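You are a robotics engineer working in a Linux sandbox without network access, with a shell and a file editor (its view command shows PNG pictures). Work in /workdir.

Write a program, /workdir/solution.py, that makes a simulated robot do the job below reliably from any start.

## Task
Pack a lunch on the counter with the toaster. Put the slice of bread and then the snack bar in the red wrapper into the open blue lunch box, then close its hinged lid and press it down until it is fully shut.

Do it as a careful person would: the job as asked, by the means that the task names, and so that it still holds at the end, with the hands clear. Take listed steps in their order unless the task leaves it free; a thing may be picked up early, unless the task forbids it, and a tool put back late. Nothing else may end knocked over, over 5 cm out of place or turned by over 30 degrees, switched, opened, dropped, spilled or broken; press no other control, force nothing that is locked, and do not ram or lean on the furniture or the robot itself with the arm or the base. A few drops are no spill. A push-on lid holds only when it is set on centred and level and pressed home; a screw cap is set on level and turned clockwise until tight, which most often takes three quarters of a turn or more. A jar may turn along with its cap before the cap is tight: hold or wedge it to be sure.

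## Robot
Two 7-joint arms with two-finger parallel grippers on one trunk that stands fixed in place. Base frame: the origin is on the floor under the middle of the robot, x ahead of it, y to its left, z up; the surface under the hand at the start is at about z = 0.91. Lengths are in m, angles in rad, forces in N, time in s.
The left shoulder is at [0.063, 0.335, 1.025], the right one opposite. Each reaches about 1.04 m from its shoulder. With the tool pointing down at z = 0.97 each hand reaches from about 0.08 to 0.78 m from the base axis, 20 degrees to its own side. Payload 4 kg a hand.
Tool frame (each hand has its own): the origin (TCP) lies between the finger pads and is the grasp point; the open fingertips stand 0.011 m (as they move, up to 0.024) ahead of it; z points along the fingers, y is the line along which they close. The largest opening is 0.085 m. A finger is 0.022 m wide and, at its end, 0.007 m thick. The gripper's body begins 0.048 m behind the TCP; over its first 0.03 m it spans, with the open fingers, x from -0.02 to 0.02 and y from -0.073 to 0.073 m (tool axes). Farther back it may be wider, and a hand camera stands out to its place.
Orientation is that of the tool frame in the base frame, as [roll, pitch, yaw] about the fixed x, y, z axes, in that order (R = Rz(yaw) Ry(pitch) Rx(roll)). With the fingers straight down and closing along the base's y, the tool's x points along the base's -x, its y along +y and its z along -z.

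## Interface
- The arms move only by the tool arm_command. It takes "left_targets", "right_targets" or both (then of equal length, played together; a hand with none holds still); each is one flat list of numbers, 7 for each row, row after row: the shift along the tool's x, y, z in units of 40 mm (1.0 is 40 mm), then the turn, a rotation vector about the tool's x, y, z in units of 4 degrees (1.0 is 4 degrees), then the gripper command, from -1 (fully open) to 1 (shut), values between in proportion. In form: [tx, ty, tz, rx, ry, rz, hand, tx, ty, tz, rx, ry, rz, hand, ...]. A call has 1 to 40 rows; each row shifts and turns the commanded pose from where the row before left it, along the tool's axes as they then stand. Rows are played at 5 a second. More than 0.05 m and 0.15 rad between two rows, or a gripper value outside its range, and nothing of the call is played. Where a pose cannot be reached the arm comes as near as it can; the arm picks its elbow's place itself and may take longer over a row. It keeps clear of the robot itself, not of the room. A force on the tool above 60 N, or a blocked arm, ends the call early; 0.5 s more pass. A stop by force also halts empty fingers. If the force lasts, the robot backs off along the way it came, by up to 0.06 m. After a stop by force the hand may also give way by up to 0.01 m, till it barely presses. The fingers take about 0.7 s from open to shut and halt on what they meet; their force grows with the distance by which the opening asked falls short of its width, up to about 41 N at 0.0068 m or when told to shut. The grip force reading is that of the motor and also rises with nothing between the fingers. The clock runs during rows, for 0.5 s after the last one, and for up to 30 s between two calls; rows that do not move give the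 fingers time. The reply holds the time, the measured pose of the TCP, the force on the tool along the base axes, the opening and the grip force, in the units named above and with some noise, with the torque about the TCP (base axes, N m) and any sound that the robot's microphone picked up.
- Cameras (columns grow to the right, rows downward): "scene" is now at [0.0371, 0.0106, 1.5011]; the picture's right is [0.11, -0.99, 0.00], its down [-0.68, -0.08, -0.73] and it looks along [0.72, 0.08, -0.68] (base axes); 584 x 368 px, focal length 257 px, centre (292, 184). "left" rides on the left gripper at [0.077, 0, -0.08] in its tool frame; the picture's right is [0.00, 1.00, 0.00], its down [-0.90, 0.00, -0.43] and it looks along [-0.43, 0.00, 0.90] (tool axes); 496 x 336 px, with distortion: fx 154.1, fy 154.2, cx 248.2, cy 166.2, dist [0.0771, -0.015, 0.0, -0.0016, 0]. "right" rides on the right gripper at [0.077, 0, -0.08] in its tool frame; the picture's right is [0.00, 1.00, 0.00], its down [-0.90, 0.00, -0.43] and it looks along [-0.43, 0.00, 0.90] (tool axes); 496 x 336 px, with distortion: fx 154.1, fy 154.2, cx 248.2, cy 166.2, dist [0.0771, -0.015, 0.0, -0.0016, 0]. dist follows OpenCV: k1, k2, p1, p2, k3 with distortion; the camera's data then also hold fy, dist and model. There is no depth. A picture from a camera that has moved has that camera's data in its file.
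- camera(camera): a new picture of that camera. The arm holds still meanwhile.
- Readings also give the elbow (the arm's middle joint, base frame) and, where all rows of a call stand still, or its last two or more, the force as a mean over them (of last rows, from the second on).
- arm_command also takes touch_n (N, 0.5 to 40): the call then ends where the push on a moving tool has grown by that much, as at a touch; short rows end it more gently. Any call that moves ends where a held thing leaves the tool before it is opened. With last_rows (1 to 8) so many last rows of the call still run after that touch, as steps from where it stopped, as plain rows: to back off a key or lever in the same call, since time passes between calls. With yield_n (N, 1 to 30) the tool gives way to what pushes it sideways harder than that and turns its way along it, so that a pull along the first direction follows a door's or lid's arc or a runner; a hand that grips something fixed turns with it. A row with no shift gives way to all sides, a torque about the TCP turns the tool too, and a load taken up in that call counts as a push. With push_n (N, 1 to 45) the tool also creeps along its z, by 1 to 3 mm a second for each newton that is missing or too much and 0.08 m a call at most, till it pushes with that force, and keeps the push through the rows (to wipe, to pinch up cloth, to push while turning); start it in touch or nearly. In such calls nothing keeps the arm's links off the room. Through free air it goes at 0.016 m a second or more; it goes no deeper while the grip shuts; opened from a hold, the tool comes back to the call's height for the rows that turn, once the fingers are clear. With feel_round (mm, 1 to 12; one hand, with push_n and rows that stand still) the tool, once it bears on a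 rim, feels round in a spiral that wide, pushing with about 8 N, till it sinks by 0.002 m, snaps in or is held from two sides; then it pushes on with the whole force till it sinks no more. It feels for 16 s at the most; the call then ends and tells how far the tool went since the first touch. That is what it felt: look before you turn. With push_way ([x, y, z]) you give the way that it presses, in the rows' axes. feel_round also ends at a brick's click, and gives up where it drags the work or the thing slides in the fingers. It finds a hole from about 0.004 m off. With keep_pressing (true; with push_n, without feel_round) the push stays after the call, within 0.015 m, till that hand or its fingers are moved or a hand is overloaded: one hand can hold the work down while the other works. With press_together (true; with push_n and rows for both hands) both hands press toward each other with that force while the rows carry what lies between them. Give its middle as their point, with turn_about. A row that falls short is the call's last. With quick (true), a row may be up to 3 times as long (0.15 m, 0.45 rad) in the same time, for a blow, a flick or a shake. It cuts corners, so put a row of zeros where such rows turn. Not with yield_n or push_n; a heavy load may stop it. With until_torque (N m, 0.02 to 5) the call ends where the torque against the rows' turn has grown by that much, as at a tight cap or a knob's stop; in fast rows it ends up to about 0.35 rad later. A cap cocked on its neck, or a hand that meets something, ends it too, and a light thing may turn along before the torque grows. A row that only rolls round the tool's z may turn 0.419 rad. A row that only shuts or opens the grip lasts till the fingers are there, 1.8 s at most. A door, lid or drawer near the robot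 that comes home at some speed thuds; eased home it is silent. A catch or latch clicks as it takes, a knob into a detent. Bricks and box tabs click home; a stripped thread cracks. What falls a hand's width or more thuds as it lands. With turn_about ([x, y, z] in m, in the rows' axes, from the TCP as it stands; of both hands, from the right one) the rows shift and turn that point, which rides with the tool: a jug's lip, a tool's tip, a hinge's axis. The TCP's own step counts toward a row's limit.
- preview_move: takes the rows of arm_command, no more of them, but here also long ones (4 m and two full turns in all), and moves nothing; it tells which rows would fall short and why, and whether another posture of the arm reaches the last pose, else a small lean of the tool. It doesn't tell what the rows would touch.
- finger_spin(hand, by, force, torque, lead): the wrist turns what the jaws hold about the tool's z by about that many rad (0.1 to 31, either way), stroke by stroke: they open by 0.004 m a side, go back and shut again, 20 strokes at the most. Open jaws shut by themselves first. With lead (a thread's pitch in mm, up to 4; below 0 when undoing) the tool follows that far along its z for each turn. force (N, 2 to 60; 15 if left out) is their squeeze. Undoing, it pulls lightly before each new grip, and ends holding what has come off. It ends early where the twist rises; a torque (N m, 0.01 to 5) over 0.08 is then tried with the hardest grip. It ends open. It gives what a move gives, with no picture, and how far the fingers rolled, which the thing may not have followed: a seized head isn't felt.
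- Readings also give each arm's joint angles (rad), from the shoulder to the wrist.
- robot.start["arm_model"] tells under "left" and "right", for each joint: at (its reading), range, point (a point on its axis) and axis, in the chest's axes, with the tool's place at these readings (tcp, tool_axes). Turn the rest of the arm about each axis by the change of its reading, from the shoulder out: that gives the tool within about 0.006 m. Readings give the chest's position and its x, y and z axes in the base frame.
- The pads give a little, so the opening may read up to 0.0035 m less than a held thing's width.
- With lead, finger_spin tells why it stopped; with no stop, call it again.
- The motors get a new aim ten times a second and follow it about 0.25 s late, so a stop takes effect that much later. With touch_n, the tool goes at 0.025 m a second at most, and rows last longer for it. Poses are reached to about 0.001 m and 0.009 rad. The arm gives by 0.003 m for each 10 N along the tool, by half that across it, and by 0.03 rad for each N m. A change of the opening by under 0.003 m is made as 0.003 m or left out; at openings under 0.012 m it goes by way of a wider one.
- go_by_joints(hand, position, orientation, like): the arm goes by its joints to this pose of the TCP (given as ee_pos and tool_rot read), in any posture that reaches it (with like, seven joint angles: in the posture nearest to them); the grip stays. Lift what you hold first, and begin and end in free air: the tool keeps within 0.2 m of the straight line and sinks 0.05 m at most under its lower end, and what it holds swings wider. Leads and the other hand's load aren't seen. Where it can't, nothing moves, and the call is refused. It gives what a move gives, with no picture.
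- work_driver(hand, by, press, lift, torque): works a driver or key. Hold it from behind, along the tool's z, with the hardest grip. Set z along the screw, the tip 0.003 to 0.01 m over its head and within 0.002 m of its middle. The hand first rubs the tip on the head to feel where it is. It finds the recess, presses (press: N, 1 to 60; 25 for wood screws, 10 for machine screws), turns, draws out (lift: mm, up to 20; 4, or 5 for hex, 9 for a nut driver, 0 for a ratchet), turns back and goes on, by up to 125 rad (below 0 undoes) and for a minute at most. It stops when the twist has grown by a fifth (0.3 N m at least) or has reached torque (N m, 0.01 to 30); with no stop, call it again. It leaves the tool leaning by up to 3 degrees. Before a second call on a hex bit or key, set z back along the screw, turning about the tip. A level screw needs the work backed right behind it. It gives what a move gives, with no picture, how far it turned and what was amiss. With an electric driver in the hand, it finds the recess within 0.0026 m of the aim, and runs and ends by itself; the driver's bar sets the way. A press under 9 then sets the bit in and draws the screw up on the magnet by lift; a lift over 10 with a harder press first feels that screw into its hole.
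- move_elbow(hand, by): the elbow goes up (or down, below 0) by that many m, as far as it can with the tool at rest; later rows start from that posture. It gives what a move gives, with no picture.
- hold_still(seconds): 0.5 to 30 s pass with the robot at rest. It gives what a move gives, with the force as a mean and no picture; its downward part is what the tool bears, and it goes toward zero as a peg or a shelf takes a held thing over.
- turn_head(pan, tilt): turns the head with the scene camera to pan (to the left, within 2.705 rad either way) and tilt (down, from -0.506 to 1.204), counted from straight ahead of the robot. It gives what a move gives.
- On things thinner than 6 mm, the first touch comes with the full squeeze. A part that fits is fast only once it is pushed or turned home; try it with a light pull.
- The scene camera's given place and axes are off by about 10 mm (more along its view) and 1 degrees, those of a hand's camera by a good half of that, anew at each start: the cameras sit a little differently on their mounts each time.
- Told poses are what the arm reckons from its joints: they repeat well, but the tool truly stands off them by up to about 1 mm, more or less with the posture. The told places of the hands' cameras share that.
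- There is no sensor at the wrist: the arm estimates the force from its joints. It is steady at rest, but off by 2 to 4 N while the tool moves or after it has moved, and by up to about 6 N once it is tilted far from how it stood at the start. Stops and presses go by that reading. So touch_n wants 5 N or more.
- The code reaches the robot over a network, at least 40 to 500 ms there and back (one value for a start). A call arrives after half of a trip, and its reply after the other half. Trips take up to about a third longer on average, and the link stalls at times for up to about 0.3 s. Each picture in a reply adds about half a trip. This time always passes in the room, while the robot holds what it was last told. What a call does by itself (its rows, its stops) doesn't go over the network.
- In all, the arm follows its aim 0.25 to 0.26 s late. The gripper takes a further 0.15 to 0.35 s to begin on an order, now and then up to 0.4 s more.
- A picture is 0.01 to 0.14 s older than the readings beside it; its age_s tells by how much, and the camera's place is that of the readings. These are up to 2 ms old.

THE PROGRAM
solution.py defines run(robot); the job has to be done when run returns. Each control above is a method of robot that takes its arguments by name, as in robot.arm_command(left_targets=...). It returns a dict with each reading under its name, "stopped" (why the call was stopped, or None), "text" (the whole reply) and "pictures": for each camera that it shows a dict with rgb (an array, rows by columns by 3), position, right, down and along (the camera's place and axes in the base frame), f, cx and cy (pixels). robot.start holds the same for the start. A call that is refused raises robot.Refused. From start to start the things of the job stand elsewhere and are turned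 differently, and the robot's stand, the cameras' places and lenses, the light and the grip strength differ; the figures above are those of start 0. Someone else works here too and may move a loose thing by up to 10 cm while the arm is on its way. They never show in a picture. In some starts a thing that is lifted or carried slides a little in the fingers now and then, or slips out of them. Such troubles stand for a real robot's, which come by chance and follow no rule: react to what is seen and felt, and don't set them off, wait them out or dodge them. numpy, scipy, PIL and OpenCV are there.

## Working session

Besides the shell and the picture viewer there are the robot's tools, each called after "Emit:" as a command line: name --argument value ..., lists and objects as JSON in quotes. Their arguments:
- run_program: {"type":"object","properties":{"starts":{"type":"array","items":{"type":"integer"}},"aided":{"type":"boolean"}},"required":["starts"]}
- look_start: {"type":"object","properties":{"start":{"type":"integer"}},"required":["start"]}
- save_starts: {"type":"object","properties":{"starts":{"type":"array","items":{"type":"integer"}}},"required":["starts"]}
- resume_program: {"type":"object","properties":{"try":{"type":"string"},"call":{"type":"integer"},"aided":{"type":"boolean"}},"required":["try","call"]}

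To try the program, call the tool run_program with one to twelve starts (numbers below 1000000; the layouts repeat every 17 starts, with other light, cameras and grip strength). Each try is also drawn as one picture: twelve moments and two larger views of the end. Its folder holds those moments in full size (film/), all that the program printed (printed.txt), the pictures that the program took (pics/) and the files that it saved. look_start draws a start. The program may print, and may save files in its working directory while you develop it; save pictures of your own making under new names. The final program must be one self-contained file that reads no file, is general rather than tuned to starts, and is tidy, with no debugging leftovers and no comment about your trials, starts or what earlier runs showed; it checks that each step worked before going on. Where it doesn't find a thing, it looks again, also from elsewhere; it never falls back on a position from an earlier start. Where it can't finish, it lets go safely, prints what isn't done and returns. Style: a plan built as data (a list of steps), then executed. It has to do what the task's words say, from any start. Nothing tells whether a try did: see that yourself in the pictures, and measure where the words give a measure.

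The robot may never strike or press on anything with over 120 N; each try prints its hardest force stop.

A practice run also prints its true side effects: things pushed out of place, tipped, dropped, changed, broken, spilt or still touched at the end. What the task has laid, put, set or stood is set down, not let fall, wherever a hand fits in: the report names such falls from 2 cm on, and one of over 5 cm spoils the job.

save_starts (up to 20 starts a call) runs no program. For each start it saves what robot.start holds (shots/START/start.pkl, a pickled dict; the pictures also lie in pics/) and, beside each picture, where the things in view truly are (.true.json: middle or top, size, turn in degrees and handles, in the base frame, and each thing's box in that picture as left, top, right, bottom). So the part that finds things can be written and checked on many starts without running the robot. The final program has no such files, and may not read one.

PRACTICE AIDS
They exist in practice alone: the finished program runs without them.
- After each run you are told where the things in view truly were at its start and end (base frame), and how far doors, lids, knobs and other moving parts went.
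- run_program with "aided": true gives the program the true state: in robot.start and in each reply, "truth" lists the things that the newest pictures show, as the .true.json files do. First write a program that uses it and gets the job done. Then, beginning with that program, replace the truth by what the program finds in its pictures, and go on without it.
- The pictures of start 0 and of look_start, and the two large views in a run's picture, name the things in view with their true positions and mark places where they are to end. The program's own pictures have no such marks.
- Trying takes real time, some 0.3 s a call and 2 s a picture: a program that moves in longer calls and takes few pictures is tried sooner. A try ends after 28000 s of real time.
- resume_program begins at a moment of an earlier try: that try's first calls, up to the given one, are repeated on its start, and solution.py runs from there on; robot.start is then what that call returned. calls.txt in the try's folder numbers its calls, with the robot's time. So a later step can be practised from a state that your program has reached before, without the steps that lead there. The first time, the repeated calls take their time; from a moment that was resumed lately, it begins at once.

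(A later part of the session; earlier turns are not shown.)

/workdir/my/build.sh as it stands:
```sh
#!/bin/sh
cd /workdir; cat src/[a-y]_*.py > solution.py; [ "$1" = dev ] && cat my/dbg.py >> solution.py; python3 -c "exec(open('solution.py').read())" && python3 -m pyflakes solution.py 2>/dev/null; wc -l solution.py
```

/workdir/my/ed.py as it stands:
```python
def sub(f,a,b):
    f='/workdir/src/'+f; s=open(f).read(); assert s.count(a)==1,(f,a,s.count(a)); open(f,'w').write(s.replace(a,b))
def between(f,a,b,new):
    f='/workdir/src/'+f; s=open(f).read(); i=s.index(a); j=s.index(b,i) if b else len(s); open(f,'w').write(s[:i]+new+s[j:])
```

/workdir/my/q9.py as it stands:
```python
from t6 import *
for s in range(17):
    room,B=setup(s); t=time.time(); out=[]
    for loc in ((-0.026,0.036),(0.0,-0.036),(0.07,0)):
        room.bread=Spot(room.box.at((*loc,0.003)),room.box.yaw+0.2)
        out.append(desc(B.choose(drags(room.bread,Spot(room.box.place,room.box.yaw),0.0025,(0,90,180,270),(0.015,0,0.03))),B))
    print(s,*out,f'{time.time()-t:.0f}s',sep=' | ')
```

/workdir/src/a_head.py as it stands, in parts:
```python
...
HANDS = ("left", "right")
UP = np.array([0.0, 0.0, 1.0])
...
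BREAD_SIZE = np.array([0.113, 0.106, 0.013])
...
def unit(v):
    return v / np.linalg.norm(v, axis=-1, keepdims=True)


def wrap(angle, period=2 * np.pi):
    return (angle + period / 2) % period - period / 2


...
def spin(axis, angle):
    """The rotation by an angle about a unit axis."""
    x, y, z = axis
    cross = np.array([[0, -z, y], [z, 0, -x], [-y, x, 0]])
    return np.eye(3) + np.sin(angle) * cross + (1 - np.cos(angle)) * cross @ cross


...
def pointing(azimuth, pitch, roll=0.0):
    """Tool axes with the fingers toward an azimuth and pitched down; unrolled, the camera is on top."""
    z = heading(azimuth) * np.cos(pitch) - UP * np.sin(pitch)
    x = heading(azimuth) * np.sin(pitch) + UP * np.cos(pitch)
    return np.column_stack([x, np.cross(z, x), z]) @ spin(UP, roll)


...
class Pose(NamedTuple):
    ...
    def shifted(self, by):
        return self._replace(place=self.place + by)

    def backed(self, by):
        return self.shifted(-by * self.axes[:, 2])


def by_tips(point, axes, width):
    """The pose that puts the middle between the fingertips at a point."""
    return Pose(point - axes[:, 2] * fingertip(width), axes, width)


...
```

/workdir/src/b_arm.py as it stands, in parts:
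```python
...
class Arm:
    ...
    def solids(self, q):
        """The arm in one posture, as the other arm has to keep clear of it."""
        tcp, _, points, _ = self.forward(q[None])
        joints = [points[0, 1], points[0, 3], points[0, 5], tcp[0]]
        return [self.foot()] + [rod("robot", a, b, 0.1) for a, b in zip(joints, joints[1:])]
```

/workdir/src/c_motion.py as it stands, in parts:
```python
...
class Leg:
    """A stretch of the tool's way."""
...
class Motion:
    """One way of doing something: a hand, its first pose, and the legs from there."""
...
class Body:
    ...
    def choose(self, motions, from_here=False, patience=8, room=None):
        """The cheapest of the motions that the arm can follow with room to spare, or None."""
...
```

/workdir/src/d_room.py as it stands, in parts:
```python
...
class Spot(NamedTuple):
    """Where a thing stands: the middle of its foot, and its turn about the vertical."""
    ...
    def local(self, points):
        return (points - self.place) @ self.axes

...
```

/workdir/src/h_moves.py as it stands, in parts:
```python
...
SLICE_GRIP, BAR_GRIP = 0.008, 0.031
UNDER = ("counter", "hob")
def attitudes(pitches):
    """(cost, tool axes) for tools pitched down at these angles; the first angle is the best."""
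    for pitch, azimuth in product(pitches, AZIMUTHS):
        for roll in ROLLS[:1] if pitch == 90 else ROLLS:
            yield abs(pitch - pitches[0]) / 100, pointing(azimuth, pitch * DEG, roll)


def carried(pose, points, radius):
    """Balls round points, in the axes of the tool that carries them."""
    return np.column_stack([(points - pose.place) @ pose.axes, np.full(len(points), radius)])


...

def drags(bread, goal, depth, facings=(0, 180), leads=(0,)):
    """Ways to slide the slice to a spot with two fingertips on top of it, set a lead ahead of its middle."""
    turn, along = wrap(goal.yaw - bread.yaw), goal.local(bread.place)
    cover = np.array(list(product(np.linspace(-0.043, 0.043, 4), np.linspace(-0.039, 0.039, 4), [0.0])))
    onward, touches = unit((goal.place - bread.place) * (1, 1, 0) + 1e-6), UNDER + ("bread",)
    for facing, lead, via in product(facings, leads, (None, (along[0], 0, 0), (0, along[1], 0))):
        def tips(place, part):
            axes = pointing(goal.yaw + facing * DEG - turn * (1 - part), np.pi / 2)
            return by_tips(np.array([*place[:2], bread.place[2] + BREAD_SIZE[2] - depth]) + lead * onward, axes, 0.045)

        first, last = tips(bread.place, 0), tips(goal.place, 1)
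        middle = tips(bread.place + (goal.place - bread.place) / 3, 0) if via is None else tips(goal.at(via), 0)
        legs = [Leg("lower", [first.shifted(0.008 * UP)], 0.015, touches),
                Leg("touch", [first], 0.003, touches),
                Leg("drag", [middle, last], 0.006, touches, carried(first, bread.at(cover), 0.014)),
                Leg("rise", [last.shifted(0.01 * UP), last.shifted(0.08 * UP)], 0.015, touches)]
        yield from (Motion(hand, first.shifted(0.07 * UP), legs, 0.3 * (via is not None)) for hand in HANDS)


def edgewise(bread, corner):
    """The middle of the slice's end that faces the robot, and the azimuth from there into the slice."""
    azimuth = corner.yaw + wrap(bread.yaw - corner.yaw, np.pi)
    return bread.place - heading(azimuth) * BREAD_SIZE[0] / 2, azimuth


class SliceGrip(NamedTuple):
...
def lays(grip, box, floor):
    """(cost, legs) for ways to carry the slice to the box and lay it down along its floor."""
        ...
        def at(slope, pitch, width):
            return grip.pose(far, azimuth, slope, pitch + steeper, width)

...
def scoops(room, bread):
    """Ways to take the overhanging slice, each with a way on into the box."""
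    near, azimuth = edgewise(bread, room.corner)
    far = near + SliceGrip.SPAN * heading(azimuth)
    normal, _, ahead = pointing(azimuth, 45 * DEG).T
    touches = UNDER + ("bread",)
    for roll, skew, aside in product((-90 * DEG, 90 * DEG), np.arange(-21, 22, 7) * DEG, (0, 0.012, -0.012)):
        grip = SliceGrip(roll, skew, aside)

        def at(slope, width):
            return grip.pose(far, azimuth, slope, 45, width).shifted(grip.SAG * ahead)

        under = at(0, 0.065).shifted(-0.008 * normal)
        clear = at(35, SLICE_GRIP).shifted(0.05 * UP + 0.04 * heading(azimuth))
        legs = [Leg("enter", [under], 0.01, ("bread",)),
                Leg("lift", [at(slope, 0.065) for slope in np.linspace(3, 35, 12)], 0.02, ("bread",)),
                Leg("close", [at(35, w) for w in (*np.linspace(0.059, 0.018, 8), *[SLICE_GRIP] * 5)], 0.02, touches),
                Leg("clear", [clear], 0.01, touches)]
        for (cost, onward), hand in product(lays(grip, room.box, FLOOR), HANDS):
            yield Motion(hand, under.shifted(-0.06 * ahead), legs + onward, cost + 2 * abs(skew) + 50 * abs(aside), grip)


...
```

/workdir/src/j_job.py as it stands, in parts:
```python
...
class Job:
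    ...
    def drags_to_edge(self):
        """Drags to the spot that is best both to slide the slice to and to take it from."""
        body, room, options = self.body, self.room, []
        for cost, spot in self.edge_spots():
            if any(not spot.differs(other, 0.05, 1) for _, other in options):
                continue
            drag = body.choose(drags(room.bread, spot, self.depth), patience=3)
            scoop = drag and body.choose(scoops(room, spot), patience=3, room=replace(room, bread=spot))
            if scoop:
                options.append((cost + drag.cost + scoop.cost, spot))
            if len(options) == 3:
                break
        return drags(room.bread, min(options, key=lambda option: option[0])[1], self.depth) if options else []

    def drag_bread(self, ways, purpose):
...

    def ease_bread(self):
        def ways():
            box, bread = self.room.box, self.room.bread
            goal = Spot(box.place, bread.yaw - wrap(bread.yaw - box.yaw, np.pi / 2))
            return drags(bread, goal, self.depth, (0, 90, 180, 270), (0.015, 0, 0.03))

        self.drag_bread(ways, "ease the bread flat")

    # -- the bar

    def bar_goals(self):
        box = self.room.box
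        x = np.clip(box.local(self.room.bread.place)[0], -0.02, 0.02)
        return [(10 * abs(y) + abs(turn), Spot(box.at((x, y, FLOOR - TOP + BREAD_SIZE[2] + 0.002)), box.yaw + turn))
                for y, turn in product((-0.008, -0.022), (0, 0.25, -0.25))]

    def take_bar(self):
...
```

```bash
cd /workdir/my; export OMP_NUM_THREADS=1; python3 - <<'E'
from ed import *
between('h_moves.py','        legs = [Leg("enter", [under]','        for (cost, onward), hand in product(lays(','''        widths = (*np.linspace(0.059, 0.018, 8), *[SLICE_GRIP] * 5)
        legs = [Leg("enter", [under], 0.01, solids=others),
                Leg("lift", [at(slope, 0.065) for slope in np.linspace(3, 35, 12)], 0.02, solids=others),
                Leg("close", [at(35, width) for width in widths], 0.02, UNDER, solids=others),
                Leg("clear", [clear], 0.01, UNDER, solids=others)]
''')
sub('h_moves.py','''    touches = UNDER + ("bread",)
    for roll, skew''','''    others = replace(room, bread=None).solids()
    for roll, skew''')
between('h_moves.py','def drags(','def edgewise(','''def drags(bread, goal, depth, ends, leads=(0,)):
    """Ways to slide the slice to a spot with two fingertips on top of it, set a lead ahead of its middle.

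    `ends` holds (cost, tool axes) for how the hand may stand at the goal.
    """
    turn, along = wrap(goal.yaw - bread.yaw), goal.local(bread.place)
    cover = np.array(list(product(np.linspace(-0.043, 0.043, 4), np.linspace(-0.039, 0.039, 4), [0.0])))
    onward, touches = unit((goal.place - bread.place) * (1, 1, 0) + 1e-6), UNDER + ("bread",)
    for (cost, axes), lead, via in product(ends, leads, (None, (along[0], 0, 0), (0, along[1], 0))):
        def tips(place, part):
            height = bread.place[2] + BREAD_SIZE[2] - depth + 0.011 * abs(axes[2, 0])
            return by_tips(np.append(place[:2], height) + lead * onward, spin(UP, turn * (part - 1)) @ axes, 0.045)

        first, last = tips(bread.place, 0), tips(goal.place, 1)
        middle = tips(bread.place + (goal.place - bread.place) / 3, 0) if via is None else tips(goal.at(via), 0)
        legs = [Leg("lower", [first.shifted(0.008 * UP)], 0.015, touches),
                Leg("touch", [first], 0.003, touches),
                Leg("drag", [middle, last], 0.006, touches, carried(first, bread.at(cover), 0.014)),
                Leg("rise", [last.shifted(0.01 * UP), last.shifted(0.01 * UP).backed(0.07)], 0.015, touches)]
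        start = first.shifted(0.03 * UP).backed(0.04)
        yield from (Motion(hand, start, legs, cost + 0.3 * (via is not None)) for hand in HANDS)


def edge_drags(bread, goal, depth):
    """Drags with the hand upright and its fingertips abreast, clear of the overhang."""
    return drags(bread, goal, depth, [(0, pointing(goal.yaw + end, np.pi / 2)) for end in (0, np.pi)])


def easing_drags(bread, box, depth):
    """Drags that bring the slice to the middle of the box, square to its walls."""
    goal = Spot(box.place, bread.yaw - wrap(bread.yaw - box.yaw, np.pi / 2))
    ends = [(cost, axes) for cost, axes in attitudes((90, 75, 62, 50)) if abs(axes[2, 1]) < 0.01]
    return drags(bread, goal, depth, ends, (0.015, 0.03))


''')
sub('j_job.py','body.choose(drags(room.bread','body.choose(edge_drags(room.bread')
sub('j_job.py','return drags(room.bread, min(','return edge_drags(room.bread, min(')
between('j_job.py','    def ease_bread(','    # -- the bar','''    def ease_bread(self):
        self.drag_bread(lambda: easing_drags(self.room.bread, self.room.box, self.depth), "ease the bread flat")

''')
E
sed -i 's/B.choose(drags(/B.choose(edge_drags(/' t6.py; sed -i 's/drags(room.bread,Spot(room.box.place,room.box.yaw),0.0025,(0,90,180,270),(0.015,0,0.03))/easing_drags(room.bread,room.box,0.0025)/' q9.py
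./build.sh dev; python3 q9.py > o1.txt & python3 t6.py 0 2 3 5 8 10; wait; cat o1.txt
```

```text
1846 solution.py
0 drag l c0.17 az167 p90 | scoop r c2.64 az0 p45 sk0 r-90 a0 P55 n2 | drag l c0.17 az167 p90 | scoop r c2.56 az0 p45 sk0 r-90 a0 P55 n2 | bar l c1.76 az-90 p75 n2 | look l c0.56 az-60 p60 | lid l c2.12 az-0 p25 | press l c0.85 az-60 p66 4 6 7s
2 drag r c0.82 az109 p90 | scoop NONE | drag NONE | scoop NONE | bar l c2.74 az-72 p60 n4 | look l c1.69 az30 p60 | lid l c0.48 az-4 p45 | press l c1.72 az0 p55 9 15 16s
3 drag l c0.53 az180 p90 | scoop r c5.51 az-19 p43 sk14 r90 a0 P53 n4 | drag NONE | scoop l c5.52 az-10 p45 sk-7 r-90 a0 P54 n4 | bar l c4.05 az72 p60 n4 | look l c1.42 az-120 p60 | lid l c0.69 az29 p45 | press l c0.95 az-90 p66 15 33 34s
5 drag r c0.93 az123 p90 | scoop NONE | drag r c0.93 az123 p90 | scoop l c5.21 az19 p43 sk14 r-90 a12 P60 n3 | bar l c5.50 az-11 p48 n5 | look l c1.03 az-60 p60 | lid l c0.42 az-47 p45 | press l c2.08 az0 p55 12 18 19s
8 drag l c0.17 az-171 p90 | scoop r c3.12 az0 p45 sk0 r90 a0 P55 n3 | drag l c0.17 az-171 p90 | scoop r c3.38 az0 p45 sk0 r90 a0 P55 n4 | bar l c2.14 az6 p75 n4 | look l c0.86 az-90 p75 | lid l c0.51 az-2 p45 | press l c0.97 az-90 p66 9 13 14s
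10 drag NONE | scoop r c5.25 az-10 p45 sk7 r90 a0 P62 n5 | drag NONE | scoop r c4.75 az-19 p43 sk14 r90 a0 P53 n3 | bar l c2.30 az24 p75 n4 | look l c0.46 az-90 p60 | lid l c0.62 az22 p45 | press l c1.02 az-90 p66 11 17 18s
0 | l c1.14 az-79 p62 | l c1.34 az-79 p62 | l c1.90 az11 p75 | 2s
1 | l c1.76 az-79 p62 | l c1.90 az-79 p62 | l c2.10 az-19 p75 | 2s
2 | l c2.21 az-19 p75 | NONE | l c1.93 az-49 p75 | 2s
3 | l c1.75 az-19 p90 | l c1.66 az-19 p90 | l c2.29 az11 p90 | 1s
4 | l c1.20 az11 p75 | l c1.33 az11 p62 | l c2.19 az-49 p75 | 1s
5 | NONE | NONE | l c2.19 az-19 p75 | 1s
6 | l c1.74 az-79 p75 | l c1.72 az-79 p75 | l c1.87 az-79 p75 | 1s
7 | l c1.65 az-79 p75 | l c1.62 az-79 p75 | l c1.73 az11 p75 | 1s
8 | l c1.78 az-49 p90 | l c1.59 az-49 p90 | l c1.89 az-109 p90 | 1s
9 | l c2.06 az131 p90 | l c2.03 az101 p90 | l c2.44 az41 p90 | 1s
10 | l c1.80 az11 p90 | l c1.90 az11 p90 | l c2.62 az11 p90 | 1s
11 | l c1.10 az-79 p62 | l c1.15 az-79 p62 | l c1.77 az11 p75 | 1s
12 | l c2.33 az-109 p75 | l c1.46 az-79 p62 | l c2.05 az-79 p75 | 1s
13 | r c2.40 az71 p75 | r c2.21 az41 p90 | l c1.85 az-49 p75 | 2s
14 | l c1.31 az-79 p62 | l c1.67 az-49 p62 | l c1.72 az11 p75 | 1s
15 | l c1.31 az41 p75 | l c1.35 az-109 p90 | l c2.07 az-169 p90 | 1s
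16 | l c2.03 az41 p62 | r c3.05 az71 p62 | l c1.33 az-49 p75 | 2s
```

Emit:
run_program --starts '[3,7,8,9,10,11]' --aided true

```text
start 3: the program ran to its end; ended at 409 s after 177 calls; force stops 0; side effects: none; picture: runs/027_start3/film.png
truly, at the start (base frame, m): slice of bread middle [0.386, 0.1, 0.917]; lunch box middle [0.578, 0.032, 0.931], turned 74.0 degrees; snack bar middle [0.317, -0.034, 0.921], turned 72.0 degrees; lunch box lid middle [0.471, 0.063, 1.02], turned to 105.0 degrees (shut 0.0, open 105.0); lime middle [0.4, -0.23, 0.933], turned -90.0 degrees; toaster cancel button middle [0.525, -0.22, 0.948], slid to -0.0 (shut 0.0, open 0.002); toaster browning dial middle [0.521, -0.28, 0.948], turned to 100.0 degrees (shut 0.0, open 250.0); toaster lever middle [0.631, -0.25, 1.036], slid to -0.0 (shut 0.0, open 0.076); range oven dial middle [0.282, 0.25, 0.857], turned to 0.0 degrees (shut 0.0, open 260.0); toaster middle [0.662, -0.25, 1.005], turned -90.0 degrees; range front right knob middle [0.282, 0.354, 0.857], turned to 180.0 degrees (shut 180.0, open 0.0)
truly, at the end (base frame, m): lunch box middle [0.578, 0.032, 0.931], turned 74.0 degrees; lunch box lid middle [0.581, 0.032, 0.977], turned to -0.0 degrees (shut 0.0, open 105.0); saucepan lid middle [0.45, 0.671, 1.035], turned -90.0 degrees; sponge middle [0.36, 0.83, 0.926]; range front left knob middle [0.282, 0.665, 0.857], turned to 180.0 degrees (shut 180.0, open 0.0); saucepan middle [0.45, 0.587, 0.969], turned -90.0 degrees; range back left knob middle [0.282, 0.561, 0.857], turned to 180.0 degrees (shut 180.0, open 0.0); range back right knob middle [0.282, 0.457, 0.857], turned to 180.0 degrees (shut 180.0, open 0.0)
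truly, parts that move: lunch box lid turns from 0 (shut) to 105 (open) degrees: 105 at the start, -0 to 105 on the way, -0 at the end; toaster cancel button slides from 0 (shut) to 2 (open) mm: -0 at the start, -0 to -0 on the way, -0 at the end; toaster browning dial turns from 0 (shut) to 250 (open) degrees: 100 at the start, 100 to 100 on the way, 100 at the end; toaster lever slides from 0 (shut) to 76 (open) mm: -0 at the start, -0 to -0 on the way, -0 at the end; range oven dial turns from 0 (shut) to 260 (open) degrees: 0 at the start, 0 to 0 on the way, 0 at the end; range front right knob turns from 180 (shut) to 0 (open) degrees: 180 at the start, 180 to 180 on the way, 180 at the end; range back right knob turns from 180 (shut) to 0 (open) degrees: 180 at the start, 180 to 180 on the way, 180 at the end; range back left knob turns from 180 (shut) to 0 (open) degrees: 180 at the start, 180 to 180 on the way, 180 at the end
Done: the bread and the snack bar are in the lunch box, and its lid is shut.

start 7: the program ran to its end; ended at 310 s after 165 calls; force stops 0; side effects: none; picture: runs/027_start7/film.png
truly, at the start (base frame, m): slice of bread middle [0.447, 0.075, 0.917]; lunch box middle [0.674, 0.104, 0.931], turned -166.0 degrees; snack bar middle [0.431, -0.113, 0.921], turned 114.0 degrees; lunch box lid middle [0.702, -0.004, 1.02], turned to 105.0 degrees (shut 0.0, open 105.0); lime middle [0.467, -0.22, 0.933], turned -90.0 degrees; range oven dial middle [0.382, 0.3, 0.857], turned to 0.0 degrees (shut 0.0, open 260.0); range front right knob middle [0.382, 0.404, 0.857], turned to 180.0 degrees (shut 180.0, open 0.0); toaster browning dial middle [0.622, -0.23, 0.948], turned to 100.0 degrees (shut 0.0, open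 250.0); toaster lever middle [0.731, -0.2, 1.036], slid to -0.0 (shut 0.0, open 0.076)
truly, at the end (base frame, m): slice of bread middle [0.701, 0.112, 0.92]; lunch box middle [0.674, 0.104, 0.931], turned -165.0 degrees; snack bar middle [0.69, 0.115, 0.936], turned -164.0 degrees; lunch box lid middle [0.673, 0.107, 0.977], turned to -0.0 degrees (shut 0.0, open 105.0); range back left knob middle [0.382, 0.611, 0.857], turned to 180.0 degrees (shut 180.0, open 0.0); saucepan middle [0.55, 0.638, 0.969], turned -90.0 degrees; range back right knob middle [0.382, 0.508, 0.857], turned to 180.0 degrees (shut 180.0, open 0.0)
truly, parts that move: lunch box lid turns from 0 (shut) to 105 (open) degrees: 105 at the start, -0 to 105 on the way, -0 at the end; range oven dial turns from 0 (shut) to 260 (open) degrees: 0 at the start, 0 to 0 on the way, 0 at the end; range front right knob turns from 180 (shut) to 0 (open) degrees: 180 at the start, 180 to 180 on the way, 180 at the end; toaster browning dial turns from 0 (shut) to 250 (open) degrees: 100 at the start, 100 to 100 on the way, 100 at the end; toaster lever slides from 0 (shut) to 76 (open) mm: -0 at the start, -0 to -0 on the way, -0 at the end; range back right knob turns from 180 (shut) to 0 (open) degrees: 180 at the start, 180 to 180 on the way, 180 at the end; range back left knob turns from 180 (shut) to 0 (open) degrees: 180 at the start, 180 to 180 on the way, 180 at the end; range front left knob turns from 180 (shut) to 0 (open) degrees: 180 at the start, 180 to 180 on the way, 180 at the end
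Done: the bread and the snack bar are in the lunch box, and its lid is shut.

start 8: the program ran to its end; ended at 391 s after 183 calls; force stops 0; side effects: none; picture: runs/027_start8/film.png
truly, at the start (base frame, m): slice of bread middle [0.35, 0.164, 0.917]; lunch box middle [0.631, 0.107, 0.931], turned 43.0 degrees; snack bar middle [0.391, -0.266, 0.921], turned -174.0 degrees; lunch box lid middle [0.554, 0.188, 1.02], turned to 105.0 degrees (shut 0.0, open 105.0); lime middle [0.4, -0.167, 0.933], turned -90.0 degrees; toaster cancel button middle [0.525, -0.17, 0.948], slid to -0.0 (shut 0.0, open 0.002); toaster browning dial middle [0.521, -0.23, 0.948], turned to 100.0 degrees (shut 0.0, open 250.0); toaster lever middle [0.631, -0.2, 1.036], slid to -0.0 (shut 0.0, open 0.076); toaster middle [0.662, -0.2, 1.005], turned -90.0 degrees; range oven dial middle [0.282, 0.3, 0.857], turned to 0.0 degrees (shut 0.0, open 260.0); range front right knob middle [0.282, 0.404, 0.857], turned to 180.0 degrees (shut 180.0, open 0.0)
truly, at the end (base frame, m): lunch box middle [0.595, 0.107, 0.931], turned 36.0 degrees; lunch box lid middle [0.596, 0.105, 0.977], turned to -0.0 degrees (shut 0.0, open 105.0); saucepan middle [0.45, 0.637, 0.969], turned -90.0 degrees; range back left knob middle [0.282, 0.611, 0.857], turned to 180.0 degrees (shut 180.0, open 0.0); range back right knob middle [0.282, 0.507, 0.857], turned to 180.0 degrees (shut 180.0, open 0.0)
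truly, parts that move: lunch box lid turns from 0 (shut) to 105 (open) degrees: 105 at the start, -0 to 105 on the way, -0 at the end; toaster cancel button slides from 0 (shut) to 2 (open) mm: -0 at the start, -0 to -0 on the way, -0 at the end; toaster browning dial turns from 0 (shut) to 250 (open) degrees: 100 at the start, 100 to 100 on the way, 100 at the end; toaster lever slides from 0 (shut) to 76 (open) mm: -0 at the start, -0 to -0 on the way, -0 at the end; range oven dial turns from 0 (shut) to 260 (open) degrees: 0 at the start, 0 to 0 on the way, 0 at the end; range front right knob turns from 180 (shut) to 0 (open) degrees: 180 at the start, 180 to 180 on the way, 180 at the end; range back right knob turns from 180 (shut) to 0 (open) degrees: 180 at the start, 180 to 180 on the way, 180 at the end; range back left knob turns from 180 (shut) to 0 (open) degrees: 180 at the start, 180 to 180 on the way, 180 at the end
Done: the bread and the snack bar are in the lunch box, and its lid is shut.

start 9: the program ran to its end; ended at 282 s after 148 calls; force stops 0; side effects: none; picture: runs/027_start9/film.png
truly, at the start (base frame, m): slice of bread middle [0.433, 0.098, 0.917]; lunch box middle [0.651, 0.167, 0.931], turned -156.0 degrees; snack bar middle [0.504, -0.049, 0.921], turned 34.0 degrees; lunch box lid middle [0.697, 0.065, 1.02], turned to 105.0 degrees (shut 0.0, open 105.0); lime middle [0.561, -0.17, 0.933], turned -90.0 degrees; toaster browning dial middle [0.621, -0.18, 0.948], turned to 100.0 degrees (shut 0.0, open 250.0); range oven dial middle [0.382, 0.35, 0.857], turned to 0.0 degrees (shut 0.0, open 260.0); toaster lever middle [0.731, -0.15, 1.036], slid to -0.0 (shut 0.0, open 0.076); range front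 right knob middle [0.382, 0.454, 0.857], turned to 180.0 degrees (shut 180.0, open 0.0)
truly, at the end (base frame, m): slice of bread middle [0.674, 0.173, 0.92]; lunch box middle [0.65, 0.163, 0.931], turned -156.0 degrees; snack bar middle [0.664, 0.178, 0.937], turned 26.0 degrees; lunch box lid middle [0.649, 0.166, 0.977], turned to -0.0 degrees (shut 0.0, open 105.0); range front left knob middle [0.382, 0.765, 0.857], turned to 180.0 degrees (shut 180.0, open 0.0); range back left knob middle [0.382, 0.661, 0.857], turned to 180.0 degrees (shut 180.0, open 0.0); saucepan lid middle [0.55, 0.771, 1.035], turned -90.0 degrees; range back right knob middle [0.382, 0.557, 0.857], turned to 180.0 degrees (shut 180.0, open 0.0); saucepan middle [0.55, 0.687, 0.969], turned -90.0 degrees; range front right knob middle [0.382, 0.454, 0.857], turned to 180.0 degrees (shut 180.0, open 0.0)
truly, parts that move: lunch box lid turns from 0 (shut) to 105 (open) degrees: 105 at the start, -0 to 105 on the way, -0 at the end; toaster browning dial turns from 0 (shut) to 250 (open) degrees: 100 at the start, 100 to 100 on the way, 100 at the end; range oven dial turns from 0 (shut) to 260 (open) degrees: 0 at the start, 0 to 0 on the way, 0 at the end; toaster lever slides from 0 (shut) to 76 (open) mm: -0 at the start, -0 to -0 on the way, -0 at the end; range front right knob turns from 180 (shut) to 0 (open) degrees: 180 at the start, 180 to 180 on the way, 180 at the end; range back right knob turns from 180 (shut) to 0 (open) degrees: 180 at the start, 180 to 180 on the way, 180 at the end; range back left knob turns from 180 (shut) to 0 (open) degrees: 180 at the start, 180 to 180 on the way, 180 at the end; range front left knob turns from 180 (shut) to 0 (open) degrees: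 180 at the start, 180 to 180 on the way, 180 at the end
Done: the bread and the snack bar are in the lunch box, and its lid is shut.

start 10: the program ran to its end; ended at 105 s after 41 calls; force stops 0; side effects: none; picture: runs/027_start10/film.png
truly, at the start (base frame, m): slice of bread middle [0.457, 0.063, 0.917]; lunch box middle [0.637, 0.087, 0.931], turned 112.0 degrees; snack bar middle [0.34, -0.083, 0.921], turned -156.0 degrees; lunch box lid middle [0.533, 0.045, 1.02], turned to 105.0 degrees (shut 0.0, open 105.0); lime middle [0.455, -0.22, 0.933], turned -90.0 degrees; toaster cancel button middle [0.525, -0.17, 0.948], slid to -0.0 (shut 0.0, open 0.002); toaster browning dial middle [0.521, -0.23, 0.948], turned to 100.0 degrees (shut 0.0, open 250.0); toaster lever middle [0.631, -0.2, 1.036], slid to -0.0 (shut 0.0, open 0.076); toaster middle [0.662, -0.2, 1.005], turned -90.0 degrees; range oven dial middle [0.282, 0.3, 0.857], turned to 0.0 degrees (shut 0.0, open 260.0); range front right knob middle [0.282, 0.404, 0.857], turned to 180.0 degrees (shut 180.0, open 0.0)
truly, at the end (base frame, m): slice of bread middle [0.457, 0.063, 0.917]; lunch box middle [0.637, 0.087, 0.931], turned 112.0 degrees; snack bar middle [0.34, -0.083, 0.921], turned -156.0 degrees; lunch box lid middle [0.533, 0.045, 1.02], turned to 105.0 degrees (shut 0.0, open 105.0); saucepan middle [0.45, 0.637, 0.969], turned -90.0 degrees; range back left knob middle [0.282, 0.611, 0.857], turned to 180.0 degrees (shut 180.0, open 0.0); range back right knob middle [0.282, 0.507, 0.857], turned to 180.0 degrees (shut 180.0, open 0.0)
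truly, parts that move: lunch box lid turns from 0 (shut) to 105 (open) degrees: 105 at the start, 105 to 105 on the way, 105 at the end; toaster cancel button slides from 0 (shut) to 2 (open) mm: -0 at the start, -0 to -0 on the way, -0 at the end; toaster browning dial turns from 0 (shut) to 250 (open) degrees: 100 at the start, 100 to 100 on the way, 100 at the end; toaster lever slides from 0 (shut) to 76 (open) mm: -0 at the start, -0 to -0 on the way, -0 at the end; range oven dial turns from 0 (shut) to 260 (open) degrees: 0 at the start, 0 to 0 on the way, 0 at the end; range front right knob turns from 180 (shut) to 0 (open) degrees: 180 at the start, 180 to 180 on the way, 180 at the end; range back right knob turns from 180 (shut) to 0 (open) degrees: 180 at the start, 180 to 180 on the way, 180 at the end; range back left knob turns from 180 (shut) to 0 (open) degrees: 180 at the start, 180 to 180 on the way, 180 at the end
Setback at 'slide the bread to the counter's edge': there is no clear way to slide the bread to the edge
Setback at 'slide the bread to the counter's edge': there is no clear way to slide the bread to the edge
Setback at 'slide the bread to the counter's edge': there is no clear way to slide the bread to the edge
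Setback at 'slide the bread to the counter's edge': there is no clear way to slide the bread to the edge
Setback at 'slide the bread to the counter's edge': there is no clear way to slide the bread to the edge
Setback at 'slide the bread to the counter's edge': there is no clear way to slide the bread to the edge
Setback at 'slide the bread to the counter's edge': there is no clear way to slide the bread to the edge
Setback at 'slide the bread to the counter's edge': there is no clear way to slide the bread to the edge
Setback at 'slide the bread to the counter's edge': there is no clear way to slide the bread to the edge
Setback at 'slide the bread to the counter's edge': there is no clear way to slide the bread to the edge
Not done: slide the bread to the counter's edge; take the bread; lay the bread in the box; ease the bread flat; take the snack bar; set the snack bar in the box; fold the lid down; press the lid shut; take the hands away

start 11: the program ran to its end; ended at 341 s after 169 calls; force stops 0; side effects: none; picture: runs/027_start11/film.png
truly, at the start (base frame, m): slice of bread middle [0.481, 0.15, 0.917]; lunch box middle [0.687, 0.073, 0.931], turned -177.0 degrees; snack bar middle [0.441, -0.313, 0.921], turned 165.0 degrees; lunch box lid middle [0.693, -0.039, 1.02], turned to 105.0 degrees (shut 0.0, open 105.0); lime middle [0.448, -0.22, 0.933], turned -90.0 degrees; toaster browning dial middle [0.621, -0.23, 0.948], turned to 100.0 degrees (shut 0.0, open 250.0); range oven dial middle [0.382, 0.3, 0.857], turned to 0.0 degrees (shut 0.0, open 260.0); toaster lever middle [0.731, -0.2, 1.036], slid to -0.0 (shut 0.0, open 0.076); range front right knob middle [0.382, 0.404, 0.857], turned to 180.0 degrees (shut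 180.0, open 0.0)
truly, at the end (base frame, m): slice of bread middle [0.722, 0.071, 0.92]; lunch box middle [0.688, 0.072, 0.931], turned -177.0 degrees; lunch box lid middle [0.687, 0.075, 0.977], turned to -0.0 degrees (shut 0.0, open 105.0); range back left knob middle [0.382, 0.611, 0.857], turned to 180.0 degrees (shut 180.0, open 0.0); saucepan middle [0.55, 0.637, 0.969], turned -90.0 degrees; range back right knob middle [0.382, 0.507, 0.857], turned to 180.0 degrees (shut 180.0, open 0.0)
truly, parts that move: lunch box lid turns from 0 (shut) to 105 (open) degrees: 105 at the start, -0 to 105 on the way, -0 at the end; toaster browning dial turns from 0 (shut) to 250 (open) degrees: 100 at the start, 100 to 100 on the way, 100 at the end; range oven dial turns from 0 (shut) to 260 (open) degrees: 0 at the start, 0 to 0 on the way, 0 at the end; toaster lever slides from 0 (shut) to 76 (open) mm: -0 at the start, -0 to -0 on the way, -0 at the end; range front right knob turns from 180 (shut) to 0 (open) degrees: 180 at the start, 180 to 180 on the way, 180 at the end; range back right knob turns from 180 (shut) to 0 (open) degrees: 180 at the start, 180 to 180 on the way, 180 at the end; range back left knob turns from 180 (shut) to 0 (open) degrees: 180 at the start, 180 to 180 on the way, 180 at the end; range front left knob turns from 180 (shut) to 0 (open) degrees: 180 at the start, 180 to 180 on the way, 180 at the end
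Setback at 'take the snack bar': the bar slipped out of the fingers
Done: the bread and the snack bar are in the lunch box, and its lid is shut.
```

```bash
cd /workdir; for s in 3 7 8 9 10 11; do echo == $s; grep -v "see \|truth\|touch_n\|lowest" runs/027_start$s/trace.txt | cut -c1-150; done
```

```text
== 3
#0 t0 look over the counter
    empty 0.0087 0.1 0.0087
#33 t76 slide the bread to the counter's edge
  plan slide the bread to the edge: r c0.8 az-179 p90 [0.387 0.101 1.013]  0s
#55 t138 take the bread
  plan take the bread: r c3.8 az-0 p45 [0.231 0.097 0.955] [1.57 0.   0.  ] 8s
      lift #68 slice [-44  35  -9] [43 35 -6] [-54   7  81] [49  5 82] w 0.0652 0.2
      close #69 slice [-44   9   2] [44  9  4] [ 49 -27  91] [-49 -26  96] w 0.0068 2.7
      clear #70 slice [45  7  4] [-46  10   7] [-56  30  87] [53 31 89] w 0.0065 3.0
#71 t185 lay the bread in the box
      carry #74 slice [45  5  5] [-46  10   9] [54 27 91] [-54  29  91] w 0.0065 2.4
      lower #77 slice [45  7  3] [-47  10   8] [ 54 -31  83] [-56 -30  84] w 0.0065 2.8
      flatten #81 slice [-42  25   6] [44 23  6] [-53 -62  44] [ 50 -63  45] w 0.0456 0.1
      draw #82 slice [-45   7  22] [44  5 23] [-49 -90  56] [ 49 -84  58] w 0.0456 0.0
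#91 t224 take the snack bar
  plan take the bar: l c2.9 az74 p75 [ 0.316 -0.048  1.018]  37s
    width 0.0336 17.1
      lift #124 bar off [ 0. -0.  1.] 1
#125 t315 set the snack bar in the box
      carry #129 bar off [0. 1. 1.] 0
      lower #132 bar off [1. 1. 1.] 1
#141 t341 fold the lid down
  plan push the lid over: l c0.6 az28 p45 [0.396 0.073 1.115]  0s
#162 t377 press the lid shut
  plan press the lid: l c0.9 az-90 p66 [0.63  0.062 1.09 ]  1s
  #171 t397 arm_command stop=None ['heard: click']
  #171 {'push_n': 14} [0.6304 0.029  1.0107] [-0.9 -1.6 14.5]
  #172 t398 arm_command stop=stopped in row 3 (left hand): the held thing left the tool; the commanded pose is now the measured one []
#173 t400 take the hands away
== 7
#0 t0 look over the counter
    empty 0.0084 0.2 0.0084
#34 t77 slide the bread to the counter's edge
  plan slide the bread to the edge: l c0.5 az-33 p90 [0.447 0.073 1.013]  0s
#47 t102 take the bread
  plan take the bread: r c2.5 az-2 p45 [0.33  0.079 0.955] [-1.57  0.    0.  ] 2s
  plan take the bread: r c2.0 az-2 p45 [0.329 0.077 0.955] [-1.57  0.    0.  ] 2s
      lift #73 slice [-50 -36   3] [ 54 -40  10] [47  1 87] [-43   2  88] w 0.0652 0.5
      close #74 slice [ 52 -10  12] [-50 -11  13] [-43  34  95] [47 32 95] w 0.0029 12.2
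      clear #75 slice [-51 -15  15] [ 55 -14  15] [ 48 -34  98] [-45 -32  98] w 0.0025 12.6
#76 t162 lay the bread in the box
      carry #79 slice [-51 -15  15] [ 55 -11  15] [-44 -45  92] [ 48 -44  93] w 0.0021 12.4
      lower #82 slice [ 55 -12  17] [-51 -14  19] [ 46  25 101] [-41  24 102] w 0.0021 12.3
      flatten #86 slice [ 51 -21  14] [-50 -20  15] [46 64 60] [-43  65  60] w 0.0452 0.2
      draw #87 slice [53 -3 30] [-44  -8  31] [48 82 77] [-42  83  79] w 0.0448 0.1
#94 t192 take the snack bar
  plan take the bar: r c1.6 az-66 p60 [ 0.419 -0.088  1.014]  2s
    width 0.0336 16.3
      lift #104 bar off [-1. -0.  0.] 2
#105 t210 set the snack bar in the box
      carry #108 bar off [ 0. -1. -0.] 2
      lower #111 bar off [-0. -1.  0.] 4
#120 t228 fold the lid down
  plan push the lid over: r c1.1 az29 p60 [ 0.601 -0.093  1.114]  1s
  plan push the lid over: r c1.2 az30 p60 [ 0.603 -0.094  1.114]  1s
#149 t274 press the lid shut
  plan press the lid: r c2.1 az30 p66 [0.625 0.136 1.09 ]  0s
      lower #156 slice [90 74 72] [-2 47 88] [116 -15 117] [ 29 -37 125] w 0.0021 0.1
  #157 t291 arm_command stop=None ['heard: click']
  #157 {'push_n': 14} [0.6529 0.1534 1.0053] [-2.1 -3.  13.4]
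#158 t293 take the hands away
== 8
#0 t0 look over the counter
    empty 0.0079 0.2 0.0079
#32 t72 slide the bread to the counter's edge
  plan slide the bread to the edge: r c0.8 az-171 p90 [0.351 0.164 1.013]  0s
#55 t122 take the bread
  plan take the bread: r c2.9 az-9 p45 [0.227 0.079 0.955] [1.57 0.12 0.  ] 4s
  plan take the bread: r c2.7 az-10 p45 [0.23  0.082 0.955] [1.57 0.12 0.  ] 5s
      lift #81 slice [-51  38   2] [52 37  8] [-52  -1  81] [37 -1 92] w 0.0653 0.2
      close #82 slice [-48  10   6] [52 13 18] [-52 -31  89] [ 36 -32  99] w 0.0031 10.6
      clear #83 slice [-51  14   9] [53 16 20] [-54  30  92] [ 39  34 101] w 0.0024 10.5
#84 t187 lay the bread in the box
      carry #87 slice [-52  13  10] [54 15 20] [-54  37  90] [38 42 98] w 0.0024 10.6
      lower #90 slice [-53   8  11] [53 10 16] [-53 -21  91] [ 38 -18 102] w 0.0024 10.6
      flatten #94 slice [-48  21   7] [52 22 21] [-49 -63  53] [ 40 -65  63] w 0.0449 0.3
      draw #95 slice [-51   4  23] [45  9 36] [-52 -82  71] [ 38 -86  75] w 0.0449 0.1
#103 t220 take the snack bar
  plan take the bar: r c2.6 az6 p75 [ 0.378 -0.268  1.018]  5s
    width 0.0336 20.0
      lift #118 bar off [-1. -1.  1.] 1
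#119 t261 set the snack bar in the box
      carry #122 bar off [-2. -0. -0.] 0
      lower #125 bar off [-2. -1. -0.] 0
#150 t333 fold the lid down
  plan push the lid over: l c0.6 az-8 p45 [0.478 0.249 1.115]  1s
#169 t363 press the lid shut
  plan press the lid: l c1.0 az-90 p66 [0.633 0.109 1.09 ]  1s
  #177 t380 arm_command stop=None ['heard: click']
  #177 {'push_n': 14} [0.633  0.074  1.0101] [-0.1  1.  13.8]
  #178 t381 arm_command stop=stopped in row 4 (left hand): the held thing left the tool; the commanded pose is now the measured one []
#179 t383 take the hands away
== 9
#0 t0 look over the counter
    empty 0.0085 0.1 0.0085
#33 t73 slide the bread to the counter's edge
  plan slide the bread to the edge: l c0.5 az-23 p90 [0.432 0.1   1.013]  0s
#46 t94 take the bread
  plan take the bread: r c2.7 az-1 p45 [0.334 0.093 0.955] [-1.57  0.    0.  ] 2s
      lift #62 slice [ 40 -34  -7] [-47 -37  -4] [-53  -4  83] [45 -4 88] w 0.0653 0.4
      close #63 slice [ 41 -10   2] [-47 -10   4] [-53  26  89] [45 26 95] w 0.0045 7.2
      clear #64 slice [-47  -8   3] [ 43 -12   6] [ 53 -31  87] [-56 -31  88] w 0.0035 6.0
#65 t141 lay the bread in the box
      carry #68 slice [-47  -6   3] [ 43 -12   5] [ 52 -39  84] [-56 -37  86] w 0.0032 5.9
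      lower #71 slice [-47  -8   2] [ 44 -11   7] [53 18 88] [-58  17  88] w 0.0032 5.3
      flatten #75 slice [ 39 -26   4] [-47 -28   8] [-53  56  56] [46 57 60] w 0.0447 0.3
      draw #76 slice [ 40 -12  23] [-48 -11  25] [45 79 70] [-53  74  72] w 0.0447 0.0
#83 t170 take the snack bar
  plan take the bar: r c1.5 az34 p60 [ 0.481 -0.065  1.014]  3s
    width 0.0335 16.0
      lift #94 bar off [0. 0. 0.] 0
#95 t191 set the snack bar in the box
      carry #98 bar off [-0. -0.  0.] 0
      lower #101 bar off [ 0.  0. -0.] 0
#110 t207 fold the lid down
  plan push the lid over: r c1.3 az40 p45 [ 0.602 -0.048  1.102]  1s
#129 t240 press the lid shut
  plan press the lid: r c1.3 az30 p66 [0.594 0.195 1.09 ]  0s
  #139 {'push_n': 14} [0.6216 0.212  1.0144] [-2.5 -0.1 14.2]
  #140 t264 arm_command stop=None ['heard: click']
  #140 {'push_n': 26} [0.6213 0.2123 1.0103] [-4.4 -1.2 26.3]
  #141 t266 arm_command stop=stopped in row 5 (right hand): the held thing left the tool; the commanded pose is now the measured one []
#142 t268 take the hands away
== 10
#0 t0 look over the counter
    empty 0.0073 0.1 0.0073
#33 t77 slide the bread to the counter's edge
  SETBACK there is no clear way to slide the bread to the edge
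#33 t77 slide the bread to the counter's edge
  SETBACK there is no clear way to slide the bread to the edge
#33 t77 slide the bread to the counter's edge
  SETBACK there is no clear way to slide the bread to the edge
#33 t77 slide the bread to the counter's edge
  SETBACK there is no clear way to slide the bread to the edge
#33 t77 slide the bread to the counter's edge
  SETBACK there is no clear way to slide the bread to the edge
#33 t77 slide the bread to the counter's edge
  SETBACK there is no clear way to slide the bread to the edge
#33 t77 slide the bread to the counter's edge
  SETBACK there is no clear way to slide the bread to the edge
#33 t77 slide the bread to the counter's edge
  SETBACK there is no clear way to slide the bread to the edge
#33 t77 slide the bread to the counter's edge
  SETBACK there is no clear way to slide the bread to the edge
#33 t77 slide the bread to the counter's edge
  SETBACK there is no clear way to slide the bread to the edge
== 11
#0 t0 look over the counter
    empty 0.0083 0.0 0.0083
#32 t72 slide the bread to the counter's edge
  plan slide the bread to the edge: l c0.2 az83 p90 [0.481 0.149 1.013]  0s
#44 t98 take the bread
  plan take the bread: r c2.6 az4 p45 [0.335 0.14  0.955] [-1.57  0.    0.  ] 2s
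      lift #59 slice [ 41 -35  -7] [-46 -36  -4] [51 -4 82] [-52  -3  83] w 0.0653 0.1
      close #60 slice [41 -9  7] [-47 -10  11] [-51  30  94] [47 30 98] w 0.0067 3.5
      clear #61 slice [-47  -9   9] [ 43 -11  11] [ 54 -26  94] [-55 -25  96] w 0.0064 2.8
#62 t143 lay the bread in the box
      carry #65 slice [-47  -8   9] [ 44 -10  11] [ 55 -38  91] [-55 -40  92] w 0.0064 2.3
      lower #68 slice [42 -9  5] [-48  -7   8] [55 24 90] [-55  24  92] w 0.0064 2.9
      flatten #72 slice [ 40 -23  14] [-47 -23  17] [-52  64  60] [46 65 63] w 0.0448 0.1
      draw #73 slice [-47  -1  29] [42 -7 35] [48 88 73] [-50  84  76] w 0.0448 0.0
#80 t172 take the snack bar
  plan take the bar: r c3.4 az168 p60 [ 0.469 -0.318  1.014]  5s
    width 0.0336 18.2
  #94 t205 arm_command stop=stopped in row 4 (right hand): the held thing left the tool; the commanded pose is now the measured one []
  SETBACK the bar slipped out of the fingers
#97 t210 find the snack bar
#104 t222 take the snack bar
  plan take the bar: r c2.8 az165 p60 [ 0.469 -0.321  1.014]  5s
    width 0.0336 18.4
      lift #115 bar off [ 1. -0.  1.] 0
#116 t244 set the snack bar in the box
      carry #120 bar off [ 2. -0. -5.] 6
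      lower #123 bar off [ 1. -0. -6.] 6
#131 t265 fold the lid down
  plan push the lid over: r c1.3 az19 p45 [ 0.568 -0.115  1.102]  1s
#151 t300 press the lid shut
  plan press the lid: r c1.4 az0 p55 [0.627 0.12  1.08 ]  1s
  #161 t322 arm_command stop=None ['heard: click']
  #161 {'push_n': 14} [0.6724 0.1212 1.0101] [-1.6  1.2 13.8]
  #162 t323 arm_command stop=stopped in row 4 (right hand): the held thing left the tool; the commanded pose is now the measured one []
#163 t325 take the hands away
```

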